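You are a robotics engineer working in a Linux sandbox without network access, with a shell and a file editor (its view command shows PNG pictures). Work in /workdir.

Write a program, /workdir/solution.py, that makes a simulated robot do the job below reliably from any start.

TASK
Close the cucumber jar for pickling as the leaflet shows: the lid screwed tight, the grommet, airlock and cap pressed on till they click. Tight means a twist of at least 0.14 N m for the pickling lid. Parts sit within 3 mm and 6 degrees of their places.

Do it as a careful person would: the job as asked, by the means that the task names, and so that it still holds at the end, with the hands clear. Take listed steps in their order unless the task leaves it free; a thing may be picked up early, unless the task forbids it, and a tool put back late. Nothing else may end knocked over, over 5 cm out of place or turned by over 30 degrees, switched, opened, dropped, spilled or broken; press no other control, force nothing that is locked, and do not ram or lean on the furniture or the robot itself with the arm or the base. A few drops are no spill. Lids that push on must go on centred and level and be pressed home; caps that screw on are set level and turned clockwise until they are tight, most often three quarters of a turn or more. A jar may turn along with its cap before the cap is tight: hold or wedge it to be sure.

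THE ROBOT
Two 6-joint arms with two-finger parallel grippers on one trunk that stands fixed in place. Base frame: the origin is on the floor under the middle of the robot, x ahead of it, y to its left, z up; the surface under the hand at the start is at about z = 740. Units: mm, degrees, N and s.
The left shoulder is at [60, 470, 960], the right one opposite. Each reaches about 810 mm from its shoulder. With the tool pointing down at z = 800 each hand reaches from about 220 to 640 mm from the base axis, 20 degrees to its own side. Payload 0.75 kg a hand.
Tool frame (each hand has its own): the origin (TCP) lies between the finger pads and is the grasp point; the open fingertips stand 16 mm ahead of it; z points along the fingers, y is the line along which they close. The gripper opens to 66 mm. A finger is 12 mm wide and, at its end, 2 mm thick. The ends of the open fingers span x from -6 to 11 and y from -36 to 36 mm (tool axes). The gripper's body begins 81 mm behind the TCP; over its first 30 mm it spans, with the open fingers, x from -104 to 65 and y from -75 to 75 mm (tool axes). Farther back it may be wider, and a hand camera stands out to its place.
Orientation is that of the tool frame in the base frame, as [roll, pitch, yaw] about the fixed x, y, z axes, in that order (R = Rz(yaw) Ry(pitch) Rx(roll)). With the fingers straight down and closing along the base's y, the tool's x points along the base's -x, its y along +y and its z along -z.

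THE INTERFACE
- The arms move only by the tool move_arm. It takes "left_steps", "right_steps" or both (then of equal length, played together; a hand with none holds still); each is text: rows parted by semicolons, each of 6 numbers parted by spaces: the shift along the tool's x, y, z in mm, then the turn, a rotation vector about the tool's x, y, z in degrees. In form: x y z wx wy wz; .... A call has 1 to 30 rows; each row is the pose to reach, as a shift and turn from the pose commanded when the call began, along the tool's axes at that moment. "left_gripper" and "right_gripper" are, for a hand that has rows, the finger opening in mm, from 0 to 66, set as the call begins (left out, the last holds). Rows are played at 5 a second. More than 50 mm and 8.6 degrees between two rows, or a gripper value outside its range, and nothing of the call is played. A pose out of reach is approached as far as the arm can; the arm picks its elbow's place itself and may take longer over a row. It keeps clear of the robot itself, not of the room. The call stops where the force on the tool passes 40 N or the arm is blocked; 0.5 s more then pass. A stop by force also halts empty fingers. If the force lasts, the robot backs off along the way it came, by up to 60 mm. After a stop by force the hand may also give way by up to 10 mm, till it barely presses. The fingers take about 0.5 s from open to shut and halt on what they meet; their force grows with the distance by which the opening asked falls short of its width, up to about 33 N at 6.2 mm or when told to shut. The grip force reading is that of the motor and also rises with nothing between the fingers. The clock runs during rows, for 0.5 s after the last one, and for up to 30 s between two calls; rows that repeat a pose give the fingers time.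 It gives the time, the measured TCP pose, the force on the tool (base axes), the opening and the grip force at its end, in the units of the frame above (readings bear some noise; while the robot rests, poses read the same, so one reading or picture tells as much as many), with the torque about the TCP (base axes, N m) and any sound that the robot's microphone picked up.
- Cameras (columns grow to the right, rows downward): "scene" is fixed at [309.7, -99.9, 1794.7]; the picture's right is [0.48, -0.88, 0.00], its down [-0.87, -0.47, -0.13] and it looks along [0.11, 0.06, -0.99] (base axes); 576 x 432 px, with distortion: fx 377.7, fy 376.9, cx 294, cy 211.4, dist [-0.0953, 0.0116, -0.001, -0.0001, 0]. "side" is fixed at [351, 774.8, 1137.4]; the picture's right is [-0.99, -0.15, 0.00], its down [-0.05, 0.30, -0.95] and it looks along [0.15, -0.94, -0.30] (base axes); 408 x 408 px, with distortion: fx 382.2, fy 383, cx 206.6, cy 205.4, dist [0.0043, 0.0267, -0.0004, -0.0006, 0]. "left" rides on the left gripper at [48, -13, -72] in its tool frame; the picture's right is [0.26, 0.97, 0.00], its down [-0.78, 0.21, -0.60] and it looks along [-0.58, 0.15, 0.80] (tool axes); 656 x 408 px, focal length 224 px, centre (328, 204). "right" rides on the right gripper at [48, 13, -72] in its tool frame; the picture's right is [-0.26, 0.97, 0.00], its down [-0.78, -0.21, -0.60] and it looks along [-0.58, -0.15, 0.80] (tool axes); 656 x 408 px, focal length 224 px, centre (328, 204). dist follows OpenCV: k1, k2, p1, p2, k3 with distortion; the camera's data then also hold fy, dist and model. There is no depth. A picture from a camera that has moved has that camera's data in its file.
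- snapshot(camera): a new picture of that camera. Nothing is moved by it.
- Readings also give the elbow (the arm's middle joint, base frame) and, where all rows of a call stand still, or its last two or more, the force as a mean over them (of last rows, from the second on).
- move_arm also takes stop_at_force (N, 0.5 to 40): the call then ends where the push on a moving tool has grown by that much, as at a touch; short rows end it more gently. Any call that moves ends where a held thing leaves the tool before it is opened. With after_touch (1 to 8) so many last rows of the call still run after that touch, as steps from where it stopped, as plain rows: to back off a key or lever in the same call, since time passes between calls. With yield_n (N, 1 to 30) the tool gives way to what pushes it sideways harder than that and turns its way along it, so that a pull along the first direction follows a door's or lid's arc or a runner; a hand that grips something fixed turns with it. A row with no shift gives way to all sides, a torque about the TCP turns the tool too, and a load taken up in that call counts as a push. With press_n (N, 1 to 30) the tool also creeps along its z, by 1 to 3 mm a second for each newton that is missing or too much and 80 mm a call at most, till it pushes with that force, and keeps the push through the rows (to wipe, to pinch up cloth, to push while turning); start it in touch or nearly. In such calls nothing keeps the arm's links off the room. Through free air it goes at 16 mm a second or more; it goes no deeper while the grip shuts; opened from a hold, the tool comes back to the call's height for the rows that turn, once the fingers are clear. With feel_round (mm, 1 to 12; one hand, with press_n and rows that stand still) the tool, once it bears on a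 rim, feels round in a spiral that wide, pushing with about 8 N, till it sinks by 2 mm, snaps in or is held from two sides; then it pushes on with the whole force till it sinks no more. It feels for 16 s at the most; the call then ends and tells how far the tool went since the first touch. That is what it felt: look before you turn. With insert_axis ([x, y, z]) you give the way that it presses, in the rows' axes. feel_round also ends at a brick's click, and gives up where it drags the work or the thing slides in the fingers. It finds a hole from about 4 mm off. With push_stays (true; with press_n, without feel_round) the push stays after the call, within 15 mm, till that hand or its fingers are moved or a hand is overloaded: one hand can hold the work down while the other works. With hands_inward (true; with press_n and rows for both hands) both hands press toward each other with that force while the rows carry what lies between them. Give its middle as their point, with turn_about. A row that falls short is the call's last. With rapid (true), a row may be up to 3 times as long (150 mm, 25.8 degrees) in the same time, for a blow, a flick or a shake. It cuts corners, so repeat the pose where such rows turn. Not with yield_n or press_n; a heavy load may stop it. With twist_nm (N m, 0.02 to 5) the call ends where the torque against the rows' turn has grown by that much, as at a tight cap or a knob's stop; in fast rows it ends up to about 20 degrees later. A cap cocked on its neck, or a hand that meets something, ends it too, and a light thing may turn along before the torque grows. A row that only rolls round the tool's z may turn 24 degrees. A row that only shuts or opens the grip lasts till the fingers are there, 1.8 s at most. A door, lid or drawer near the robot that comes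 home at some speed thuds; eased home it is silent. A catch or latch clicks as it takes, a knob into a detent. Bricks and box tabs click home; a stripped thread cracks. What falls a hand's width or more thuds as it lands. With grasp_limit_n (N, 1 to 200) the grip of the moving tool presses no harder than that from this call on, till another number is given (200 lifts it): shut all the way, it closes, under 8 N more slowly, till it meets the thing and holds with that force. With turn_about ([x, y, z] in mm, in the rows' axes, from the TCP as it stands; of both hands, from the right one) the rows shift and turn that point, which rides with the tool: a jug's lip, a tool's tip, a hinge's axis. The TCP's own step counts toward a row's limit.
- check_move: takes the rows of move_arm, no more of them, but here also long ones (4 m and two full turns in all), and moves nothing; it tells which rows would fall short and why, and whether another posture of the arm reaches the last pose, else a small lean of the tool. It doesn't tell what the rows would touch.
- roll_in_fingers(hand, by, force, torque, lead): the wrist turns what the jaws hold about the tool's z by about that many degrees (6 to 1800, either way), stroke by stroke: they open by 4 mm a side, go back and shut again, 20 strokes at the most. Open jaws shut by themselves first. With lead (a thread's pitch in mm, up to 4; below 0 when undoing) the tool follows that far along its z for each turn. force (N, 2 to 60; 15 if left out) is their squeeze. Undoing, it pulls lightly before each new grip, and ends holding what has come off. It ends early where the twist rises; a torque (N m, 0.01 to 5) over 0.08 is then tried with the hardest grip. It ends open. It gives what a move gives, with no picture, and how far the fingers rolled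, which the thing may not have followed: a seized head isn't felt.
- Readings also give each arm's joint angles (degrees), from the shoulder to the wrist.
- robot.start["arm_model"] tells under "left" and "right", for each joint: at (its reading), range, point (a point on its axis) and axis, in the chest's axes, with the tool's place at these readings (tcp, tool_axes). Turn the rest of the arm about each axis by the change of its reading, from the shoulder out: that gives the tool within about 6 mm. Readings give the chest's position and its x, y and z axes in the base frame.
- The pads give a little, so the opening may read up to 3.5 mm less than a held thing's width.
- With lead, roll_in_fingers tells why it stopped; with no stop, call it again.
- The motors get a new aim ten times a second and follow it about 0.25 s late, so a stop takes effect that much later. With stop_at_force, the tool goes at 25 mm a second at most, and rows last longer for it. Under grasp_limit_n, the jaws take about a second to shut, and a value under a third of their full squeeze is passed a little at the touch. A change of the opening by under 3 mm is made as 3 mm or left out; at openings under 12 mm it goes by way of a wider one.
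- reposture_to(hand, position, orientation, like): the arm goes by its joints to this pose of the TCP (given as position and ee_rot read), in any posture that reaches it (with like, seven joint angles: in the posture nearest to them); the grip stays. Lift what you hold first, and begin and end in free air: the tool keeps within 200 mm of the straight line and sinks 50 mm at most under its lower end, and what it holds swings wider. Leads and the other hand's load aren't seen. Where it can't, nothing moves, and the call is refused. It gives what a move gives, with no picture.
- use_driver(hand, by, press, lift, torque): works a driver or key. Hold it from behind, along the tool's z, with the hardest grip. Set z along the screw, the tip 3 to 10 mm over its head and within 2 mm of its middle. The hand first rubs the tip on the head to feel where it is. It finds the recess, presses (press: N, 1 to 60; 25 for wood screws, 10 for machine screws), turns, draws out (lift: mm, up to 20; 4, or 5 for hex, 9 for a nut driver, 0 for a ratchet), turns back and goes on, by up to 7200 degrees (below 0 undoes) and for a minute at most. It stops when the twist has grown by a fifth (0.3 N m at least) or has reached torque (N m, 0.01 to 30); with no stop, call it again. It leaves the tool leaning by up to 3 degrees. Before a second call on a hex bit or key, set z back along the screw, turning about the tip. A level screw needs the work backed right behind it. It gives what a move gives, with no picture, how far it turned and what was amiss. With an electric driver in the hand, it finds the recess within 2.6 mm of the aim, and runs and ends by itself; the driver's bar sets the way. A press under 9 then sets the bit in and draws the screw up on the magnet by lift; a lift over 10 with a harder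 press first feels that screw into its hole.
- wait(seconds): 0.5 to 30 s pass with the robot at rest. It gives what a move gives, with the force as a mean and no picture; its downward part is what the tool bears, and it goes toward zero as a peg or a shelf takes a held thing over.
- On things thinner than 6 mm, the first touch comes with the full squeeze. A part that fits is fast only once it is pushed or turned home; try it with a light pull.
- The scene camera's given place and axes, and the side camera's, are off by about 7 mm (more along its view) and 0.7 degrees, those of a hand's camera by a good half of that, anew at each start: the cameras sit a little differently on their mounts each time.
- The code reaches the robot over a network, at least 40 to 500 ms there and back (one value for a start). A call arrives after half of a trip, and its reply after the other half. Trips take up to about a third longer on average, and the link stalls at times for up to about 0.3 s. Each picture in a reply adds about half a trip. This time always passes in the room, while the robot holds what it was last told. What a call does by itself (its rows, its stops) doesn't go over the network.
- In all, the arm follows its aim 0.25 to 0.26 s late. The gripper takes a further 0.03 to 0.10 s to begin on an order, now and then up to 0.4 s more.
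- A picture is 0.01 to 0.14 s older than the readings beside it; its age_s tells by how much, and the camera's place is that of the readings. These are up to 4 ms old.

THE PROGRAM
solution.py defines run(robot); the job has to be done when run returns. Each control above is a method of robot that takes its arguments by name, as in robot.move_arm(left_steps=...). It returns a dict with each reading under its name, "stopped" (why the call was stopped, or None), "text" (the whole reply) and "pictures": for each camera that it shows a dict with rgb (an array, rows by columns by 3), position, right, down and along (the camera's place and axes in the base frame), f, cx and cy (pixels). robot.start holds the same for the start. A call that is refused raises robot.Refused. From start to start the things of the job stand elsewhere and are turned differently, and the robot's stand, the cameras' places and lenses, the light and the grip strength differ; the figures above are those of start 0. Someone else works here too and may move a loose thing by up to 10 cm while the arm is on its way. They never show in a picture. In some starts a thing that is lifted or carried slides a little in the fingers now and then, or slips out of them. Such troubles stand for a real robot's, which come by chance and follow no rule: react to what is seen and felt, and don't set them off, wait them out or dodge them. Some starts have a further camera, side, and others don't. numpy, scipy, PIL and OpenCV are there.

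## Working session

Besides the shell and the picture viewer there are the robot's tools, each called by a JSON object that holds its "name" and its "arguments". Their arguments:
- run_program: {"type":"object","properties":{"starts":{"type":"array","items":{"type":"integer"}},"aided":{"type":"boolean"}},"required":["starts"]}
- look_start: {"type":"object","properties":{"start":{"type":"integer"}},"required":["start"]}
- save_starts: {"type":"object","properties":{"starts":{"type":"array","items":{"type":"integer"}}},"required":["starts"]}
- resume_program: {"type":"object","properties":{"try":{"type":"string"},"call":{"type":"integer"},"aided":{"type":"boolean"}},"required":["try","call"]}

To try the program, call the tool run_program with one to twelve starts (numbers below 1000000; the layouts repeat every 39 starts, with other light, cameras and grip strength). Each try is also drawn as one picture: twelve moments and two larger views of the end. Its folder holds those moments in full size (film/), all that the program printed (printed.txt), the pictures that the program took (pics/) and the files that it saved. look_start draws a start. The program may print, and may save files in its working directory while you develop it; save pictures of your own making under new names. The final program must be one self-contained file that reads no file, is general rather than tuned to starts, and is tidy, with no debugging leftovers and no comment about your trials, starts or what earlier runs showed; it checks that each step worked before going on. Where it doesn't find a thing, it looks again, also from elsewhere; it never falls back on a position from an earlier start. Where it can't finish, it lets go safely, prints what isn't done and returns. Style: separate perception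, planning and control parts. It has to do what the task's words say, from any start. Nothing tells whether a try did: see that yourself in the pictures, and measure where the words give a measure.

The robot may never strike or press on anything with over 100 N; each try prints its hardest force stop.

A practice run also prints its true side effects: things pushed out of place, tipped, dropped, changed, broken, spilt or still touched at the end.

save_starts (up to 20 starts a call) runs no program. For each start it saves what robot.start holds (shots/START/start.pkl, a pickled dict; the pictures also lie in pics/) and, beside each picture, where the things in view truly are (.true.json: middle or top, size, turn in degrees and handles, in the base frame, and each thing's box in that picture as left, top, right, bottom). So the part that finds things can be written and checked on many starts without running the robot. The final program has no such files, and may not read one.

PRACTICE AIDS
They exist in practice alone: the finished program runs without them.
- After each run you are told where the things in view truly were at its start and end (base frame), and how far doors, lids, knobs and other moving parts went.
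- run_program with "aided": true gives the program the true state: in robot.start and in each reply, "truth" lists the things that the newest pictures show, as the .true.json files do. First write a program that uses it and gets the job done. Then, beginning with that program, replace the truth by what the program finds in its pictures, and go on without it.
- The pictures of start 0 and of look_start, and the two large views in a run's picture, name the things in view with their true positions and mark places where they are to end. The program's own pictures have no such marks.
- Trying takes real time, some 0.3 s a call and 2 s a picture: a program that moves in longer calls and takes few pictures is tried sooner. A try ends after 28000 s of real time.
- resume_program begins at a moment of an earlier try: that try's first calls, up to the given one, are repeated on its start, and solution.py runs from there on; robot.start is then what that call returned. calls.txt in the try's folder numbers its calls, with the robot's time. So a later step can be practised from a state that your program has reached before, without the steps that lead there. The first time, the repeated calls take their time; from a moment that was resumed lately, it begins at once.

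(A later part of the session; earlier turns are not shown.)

View /tmp/m.png

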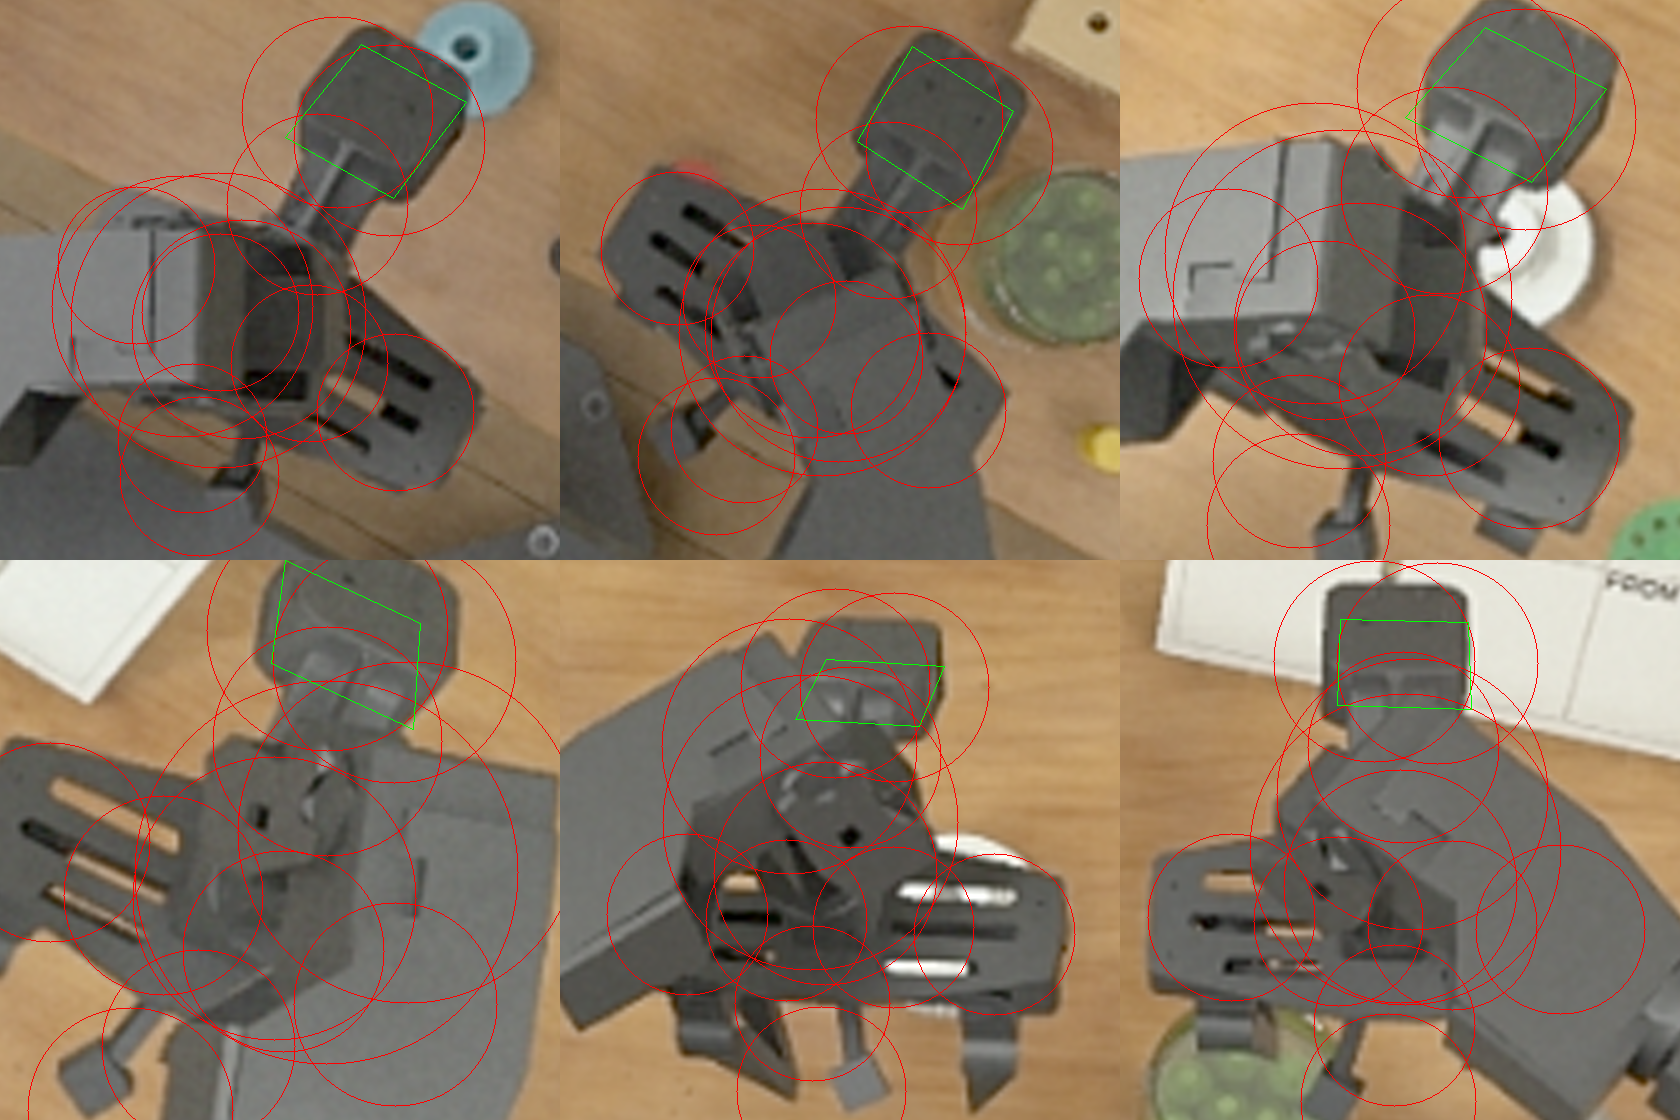

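```bash
cd /workdir && wc -l dev/src/*.py && cat dev/build.py
```

```text
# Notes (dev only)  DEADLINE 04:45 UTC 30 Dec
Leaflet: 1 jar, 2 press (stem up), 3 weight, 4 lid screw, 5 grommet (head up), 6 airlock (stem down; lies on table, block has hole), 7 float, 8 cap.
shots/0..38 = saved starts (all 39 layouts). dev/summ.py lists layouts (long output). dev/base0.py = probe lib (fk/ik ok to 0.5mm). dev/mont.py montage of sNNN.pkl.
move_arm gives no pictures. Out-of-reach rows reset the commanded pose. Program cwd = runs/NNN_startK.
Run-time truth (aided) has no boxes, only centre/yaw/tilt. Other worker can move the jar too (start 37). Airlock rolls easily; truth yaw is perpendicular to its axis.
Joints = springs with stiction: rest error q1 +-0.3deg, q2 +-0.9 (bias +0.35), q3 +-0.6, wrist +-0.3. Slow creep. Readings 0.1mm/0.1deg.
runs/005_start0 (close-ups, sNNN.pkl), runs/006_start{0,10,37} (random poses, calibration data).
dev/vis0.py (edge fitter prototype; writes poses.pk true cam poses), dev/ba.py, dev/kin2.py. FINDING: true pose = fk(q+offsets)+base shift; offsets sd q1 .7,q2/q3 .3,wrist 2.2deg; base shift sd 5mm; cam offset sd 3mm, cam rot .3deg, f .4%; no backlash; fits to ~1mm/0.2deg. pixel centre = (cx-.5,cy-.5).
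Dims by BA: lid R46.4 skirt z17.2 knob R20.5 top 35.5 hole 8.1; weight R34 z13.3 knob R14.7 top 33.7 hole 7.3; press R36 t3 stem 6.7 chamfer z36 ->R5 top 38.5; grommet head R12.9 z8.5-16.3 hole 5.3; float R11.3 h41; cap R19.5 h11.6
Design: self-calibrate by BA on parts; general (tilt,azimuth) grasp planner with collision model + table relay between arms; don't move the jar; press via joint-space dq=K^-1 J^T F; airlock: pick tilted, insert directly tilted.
runs/008_start0: s0-4 finger openings 66,50,34,18,0; s5-9 side views lid,weight,grommet,press,airlock; s10-19 gripper; s20-22 jar; s23 airlock. Stiffness Nm/rad ~ q1 86,q2 265,q3 120-150,q5 100 (dev/stiff.py). Plain Cartesian push gives 40-100% lateral force. Wrist singular near tilt 45 at table height (use |q4|<=90 branch).
   121 dev/src/10_geometry.py
   110 dev/src/15_parts.py
   508 dev/src/20_perception.py
   154 dev/src/25_world.py
   378 dev/src/30_planning.py
   179 dev/src/40_control.py
   302 dev/src/45_skills.py
   337 dev/src/50_job.py
  2089 total
"""build.py [extra.py ...]: concatenates dev/src/*.py (+ dev extras) into solution.py; always writes dev/sol.py (clean)."""
import sys,glob
src='\n\n'.join(open(f).read().rstrip('\n')+'\n' for f in sorted(glob.glob('dev/src/*.py')))
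open('dev/sol.py','w').write(src)
if sys.argv[1:]!=['lib']:
    for e in sys.argv[1:]: src+='\n\n'+open('dev/'+e).read()
    open('solution.py','w').write(src); compile(src,'solution.py','exec')
print(len(src.splitlines()),'lines')
```

```bash
cd /workdir && cat dev/src/00*.py 2>/dev/null; cat dev/src/10_geometry.py dev/src/15_parts.py
```

```text
"""Closes the cucumber jar for pickling: press, weight, lid, grommet, airlock, float, cap.

The file has five parts: geometry, perception, planning, control and the job itself.
Lengths are in mm, angles in degrees, forces in N and torques in N m.
"""
from contextlib import suppress
from copy import copy
from dataclasses import dataclass, field, replace
from functools import cache
from itertools import product

import cv2
import numpy as np
from scipy.linalg import block_diag
from scipy.spatial.transform import Rotation

# =============================================================================================
# Geometry: rotations, the arms and the parts
# =============================================================================================

UP = np.array([0.0, 0.0, 1.0])
LEVEL = np.array([1.0, 1.0, 0.0])
SIDES = {"left": -1, "right": 1}
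JOINT_MIN = np.array([-175.0, -104.0, 2.0, -175.0, -105.0, -175.0])
JOINT_MAX = np.array([175.0, 70.0, 178.0, 175.0, 126.0, 175.0])
UPPER_ARM = np.array([60.0, 0.0, 300.0])
FOREARM = 300.0
WRIST_TO_TCP = 199.7


class Trouble(Exception):
    """A step did not work out; the message says what was seen or felt."""


def unit(v):
    return v / np.maximum(np.linalg.norm(v, axis=-1, keepdims=True), 1e-9)


def level_length(v):
    return np.hypot(v[..., 0], v[..., 1])


def turn(rotvec):
    return Rotation.from_rotvec(rotvec, degrees=True).as_matrix()


def rotvec_of(matrix):
    return Rotation.from_matrix(matrix).as_rotvec(degrees=True)


def about(axis, angle):
    """Rotation matrices about the x (0), y (1) or z (2) axis, for one angle or many."""
    a = np.radians(angle)
    i, j = (axis + 1) % 3, (axis + 2) % 3
    m = np.zeros(np.shape(a) + (3, 3))
    m[..., axis, axis] = 1.0
    m[..., i, i] = m[..., j, j] = np.cos(a)
    m[..., j, i] = np.sin(a)
    m[..., i, j] = -np.sin(a)
    return m


def frame_along(axis):
    """A rotation whose z is the given axis."""
    z = unit(np.asarray(axis, float))
    x = unit(np.cross([0.0, 1.0, 0.0] if abs(z[1]) < 0.9 else [1.0, 0.0, 0.0], z))
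    return np.column_stack([x, np.cross(z, x), z])


def angle_between(a, b):
    return np.degrees(np.arccos(np.clip(np.sum(unit(a) * unit(b), axis=-1), -1, 1)))


def bearing(v):
    return np.degrees(np.arctan2(v[..., 1], v[..., 0]))


def hand_axes(heading, tilt):
    """Tool axes with a level closing line, the fingers leaning by tilt toward the heading."""
    return about(2, heading) @ about(1, 180.0 - np.asarray(tilt, float))


def shoulder(side):
    return np.array([60.0, -470.0 * SIDES[side], 960.0])


def arm_chain(side, q):
    """Elbow, wrist, TCP and tool axes at the joint angles q (one set or many)."""
    s = SIDES[side]
    axes = about(2, s * q[..., 0]) @ about(1, q[..., 1])
    elbow = shoulder(side) + axes @ UPPER_ARM
    axes = axes @ about(1, q[..., 2])
    wrist = elbow + FOREARM * axes[..., 2]
    axes = axes @ about(2, s * q[..., 3]) @ about(1, q[..., 4]) @ about(2, s * q[..., 5])
    return elbow, wrist, wrist + WRIST_TO_TCP * axes[..., 2], axes


def arm_joints(side, tcp, axes):
    """Joint angles, elbow up and wrist bent forward, for tool poses; NaN where out of reach."""
    s = SIDES[side]
    wrist = tcp - WRIST_TO_TCP * axes[..., 2] - shoulder(side)
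    upper = np.linalg.norm(UPPER_ARM)
    crank = np.degrees(np.arctan2(UPPER_ARM[0], UPPER_ARM[2]))
    cosine = (np.sum(wrist**2, axis=-1) - upper**2 - FOREARM**2) / (2 * upper * FOREARM)
    bend = np.arccos(np.where(np.abs(cosine) <= 1, cosine, np.nan))
    lean = np.arctan2(np.hypot(wrist[..., 0], wrist[..., 1]), wrist[..., 2])
    lean = lean - np.arctan2(FOREARM * np.sin(bend), upper + FOREARM * np.cos(bend))
    waist, lift, elbow = bearing(wrist), np.degrees(lean) - crank, np.degrees(bend) + crank
    m = np.swapaxes(about(2, waist) @ about(1, lift + elbow), -1, -2) @ axes
    roll = np.degrees(np.arctan2(m[..., 1, 2], m[..., 0, 2]))
    pitch = np.degrees(np.arccos(np.clip(m[..., 2, 2], -1, 1)))
    spin = np.degrees(np.arctan2(m[..., 2, 1], -m[..., 2, 0]))
    return np.stack([s * waist, lift, elbow, s * roll, pitch, s * spin], axis=-1)


def arm_jacobian(side, q, point=(0.0, 0.0, 0.0)):
    """Shift (mm) of a point of the tool and turn (degrees) of the tool, per degree of each joint."""
    _, _, tcp, axes = arm_chain(side, q + np.vstack([np.zeros(6), 1e-3 * np.eye(6)]))
    places = tcp + axes @ np.asarray(point, float)
    return 1e3 * np.hstack([places[1:] - places[0], rotvec_of(axes[1:] @ axes[0].T)]).T

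TABLE_Z = 740.0


@dataclass(frozen=True)
class Shape:
    """A round part: its section as (radius, height) corners, and the range of its colour.

    The colour is given against the table's wood, as lowest and highest values of
    log(red / green), log(blue / green) and log(green). Rings are further circles that show
    as edges; of a clear part only they and the flanks do. Haze is how broad its contour looks.
    """
    name: str
    profile: tuple
    colour: tuple
    rings: tuple = ()
    clear: bool = False
    haze: float = 0.0

    @property
    def radius(self):
        return max(r for r, _ in self.profile)

    @property
    def height(self):
        return max(z for _, z in self.profile)


WOOD_COLOUR = ((-0.15, -0.2, -1.0), (0.15, 0.24, 0.5))
WHITE_COLOUR = ((-0.42, 0.26, 0.25), (-0.2, 0.55, 1.2))
JAR = Shape("jar", ((0, 0), (47, 0), (47, 125), (41.5, 148), (41.5, 165), (38, 165),
                    (38, 121), (0, 121)),
            ((-0.55, -0.25, -0.9), (-0.22, 0.24, 0.25)),
            rings=((38, 165), (41.5, 165), (43.5, 126.5)), clear=True)
PRESS = Shape("press", ((0, 0), (36, 0), (36, 3), (6.7, 3), (6.7, 36), (5, 38.5), (0, 38.5)),
              ((-1.4, -0.45, -1.0), (-0.58, 0.22, 0.7)))
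WEIGHT = Shape("weight", ((7.3, 0), (34, 0), (34, 13.3), (14.7, 13.3), (14.7, 33.7), (7.3, 33.7)),
               ((-0.9, 0.35, -0.8), (-0.45, 0.7, 0.9)))
LID = Shape("lid", ((8.1, 0), (46.4, 0), (46.4, 17.2), (20.5, 17.2), (20.5, 35.5), (8.1, 35.5)),
            ((-0.42, 0.26, 0.1), (-0.2, 0.55, 1.2)))
GROMMET = Shape("grommet", ((5.2, 0), (7.5, 0), (7.5, 8.6), (12.9, 8.6), (12.9, 15.6), (11.9, 16.8),
                            (5.2, 16.8)),
                ((-0.45, 0.2, -2.6), (-0.05, 0.65, -0.6)))
AIRLOCK = Shape("airlock", ((0, 0), (3.2, 0), (4.2, 2), (4.2, 17.5), (16.5, 30.5), (16.5, 92.3),
                            (14.5, 92.3), (14.5, 31.5), (0, 31.5)),
                ((-0.42, 0.22, -0.4), (-0.15, 0.52, 0.42)),
                rings=((16.8, 59.6), (16.8, 60.9)), haze=1.0)
FLOAT = Shape("float", ((0, 0), (11.5, 0), (11.5, 39.4), (9.5, 41.6), (0, 41.6)),
              ((-0.4, -1.8, -0.7), (0.1, -0.32, 1.0)))
CAP = Shape("cap", ((0, 0), (20, 0), (20, 10.5), (18.8, 12), (0, 12)),
            ((0.22, 0.1, -1.3), (1.3, 0.6, 0.6)))
BLOCK = Shape("block", ((0, 0), (45, 0), (45, 28), (0, 28)),     # a cylinder round its corners
              ((-0.27, -0.03, 0.3), (-0.08, 0.2, 0.9)))
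PARTS = (PRESS, WEIGHT, LID, GROMMET, AIRLOCK, FLOAT, CAP)


@dataclass(frozen=True)
class Thing:
    """A part in a pose: the middle of its underside and the direction of its axis."""
    shape: Shape
    foot: np.ndarray
    axis: np.ndarray = field(default_factory=UP.copy)

    def at(self, height):
        return self.foot + height * self.axis

    @property
    def middle(self):
        return self.at(self.shape.height / 2)

    @property
    def lying(self):
        return abs(self.axis[2]) < 0.95

    def moved(self, shift):
        return replace(self, foot=self.foot + shift)

    def carried(self, place, axes):
        """This thing, given in a frame with that place and those axes, in the outer frame."""
        return Thing(self.shape, place + axes @ self.foot, axes @ self.axis)

    def seen_from(self, place, axes):
        return self.carried(-place @ axes, axes.T)

    def points(self, radius, height, angle):
        local = np.stack(np.broadcast_arrays(radius * np.cos(angle), radius * np.sin(angle),
                                             height), axis=-1)
        return self.foot + local @ frame_along(self.axis).T

    def hull(self, count=12):
        """Points round each corner of the section."""
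        radius, height = np.array(self.shape.profile, float).T[:, :, None]
        return self.points(radius, height, np.linspace(0, 2 * np.pi, count, endpoint=False))


def level_axes(count, lean=90.0):
    return list(about(2, np.arange(count) * 360.0 / count) @ about(1, lean)[:, 2])


def resting(shape, xy=(0.0, 0.0), axis=UP):
    """The part on the table, its middle over xy."""
    thing = Thing(shape, -axis * shape.height / 2, axis)
    return thing.moved(np.r_[xy[0], xy[1], TABLE_Z - thing.hull(72)[..., 2].min()])


def lying_lean(shape):
    """The angle from upright at which a part comes to rest on its side."""
    hull = cv2.convexHull(np.float32(shape.profile), clockwise=False)[:, 0]
    runs = np.roll(hull, -1, axis=0) - hull
    outward, upward = runs[np.argmax(runs[:, 1])]
    return 90 - np.degrees(np.arctan2(outward, upward))
```

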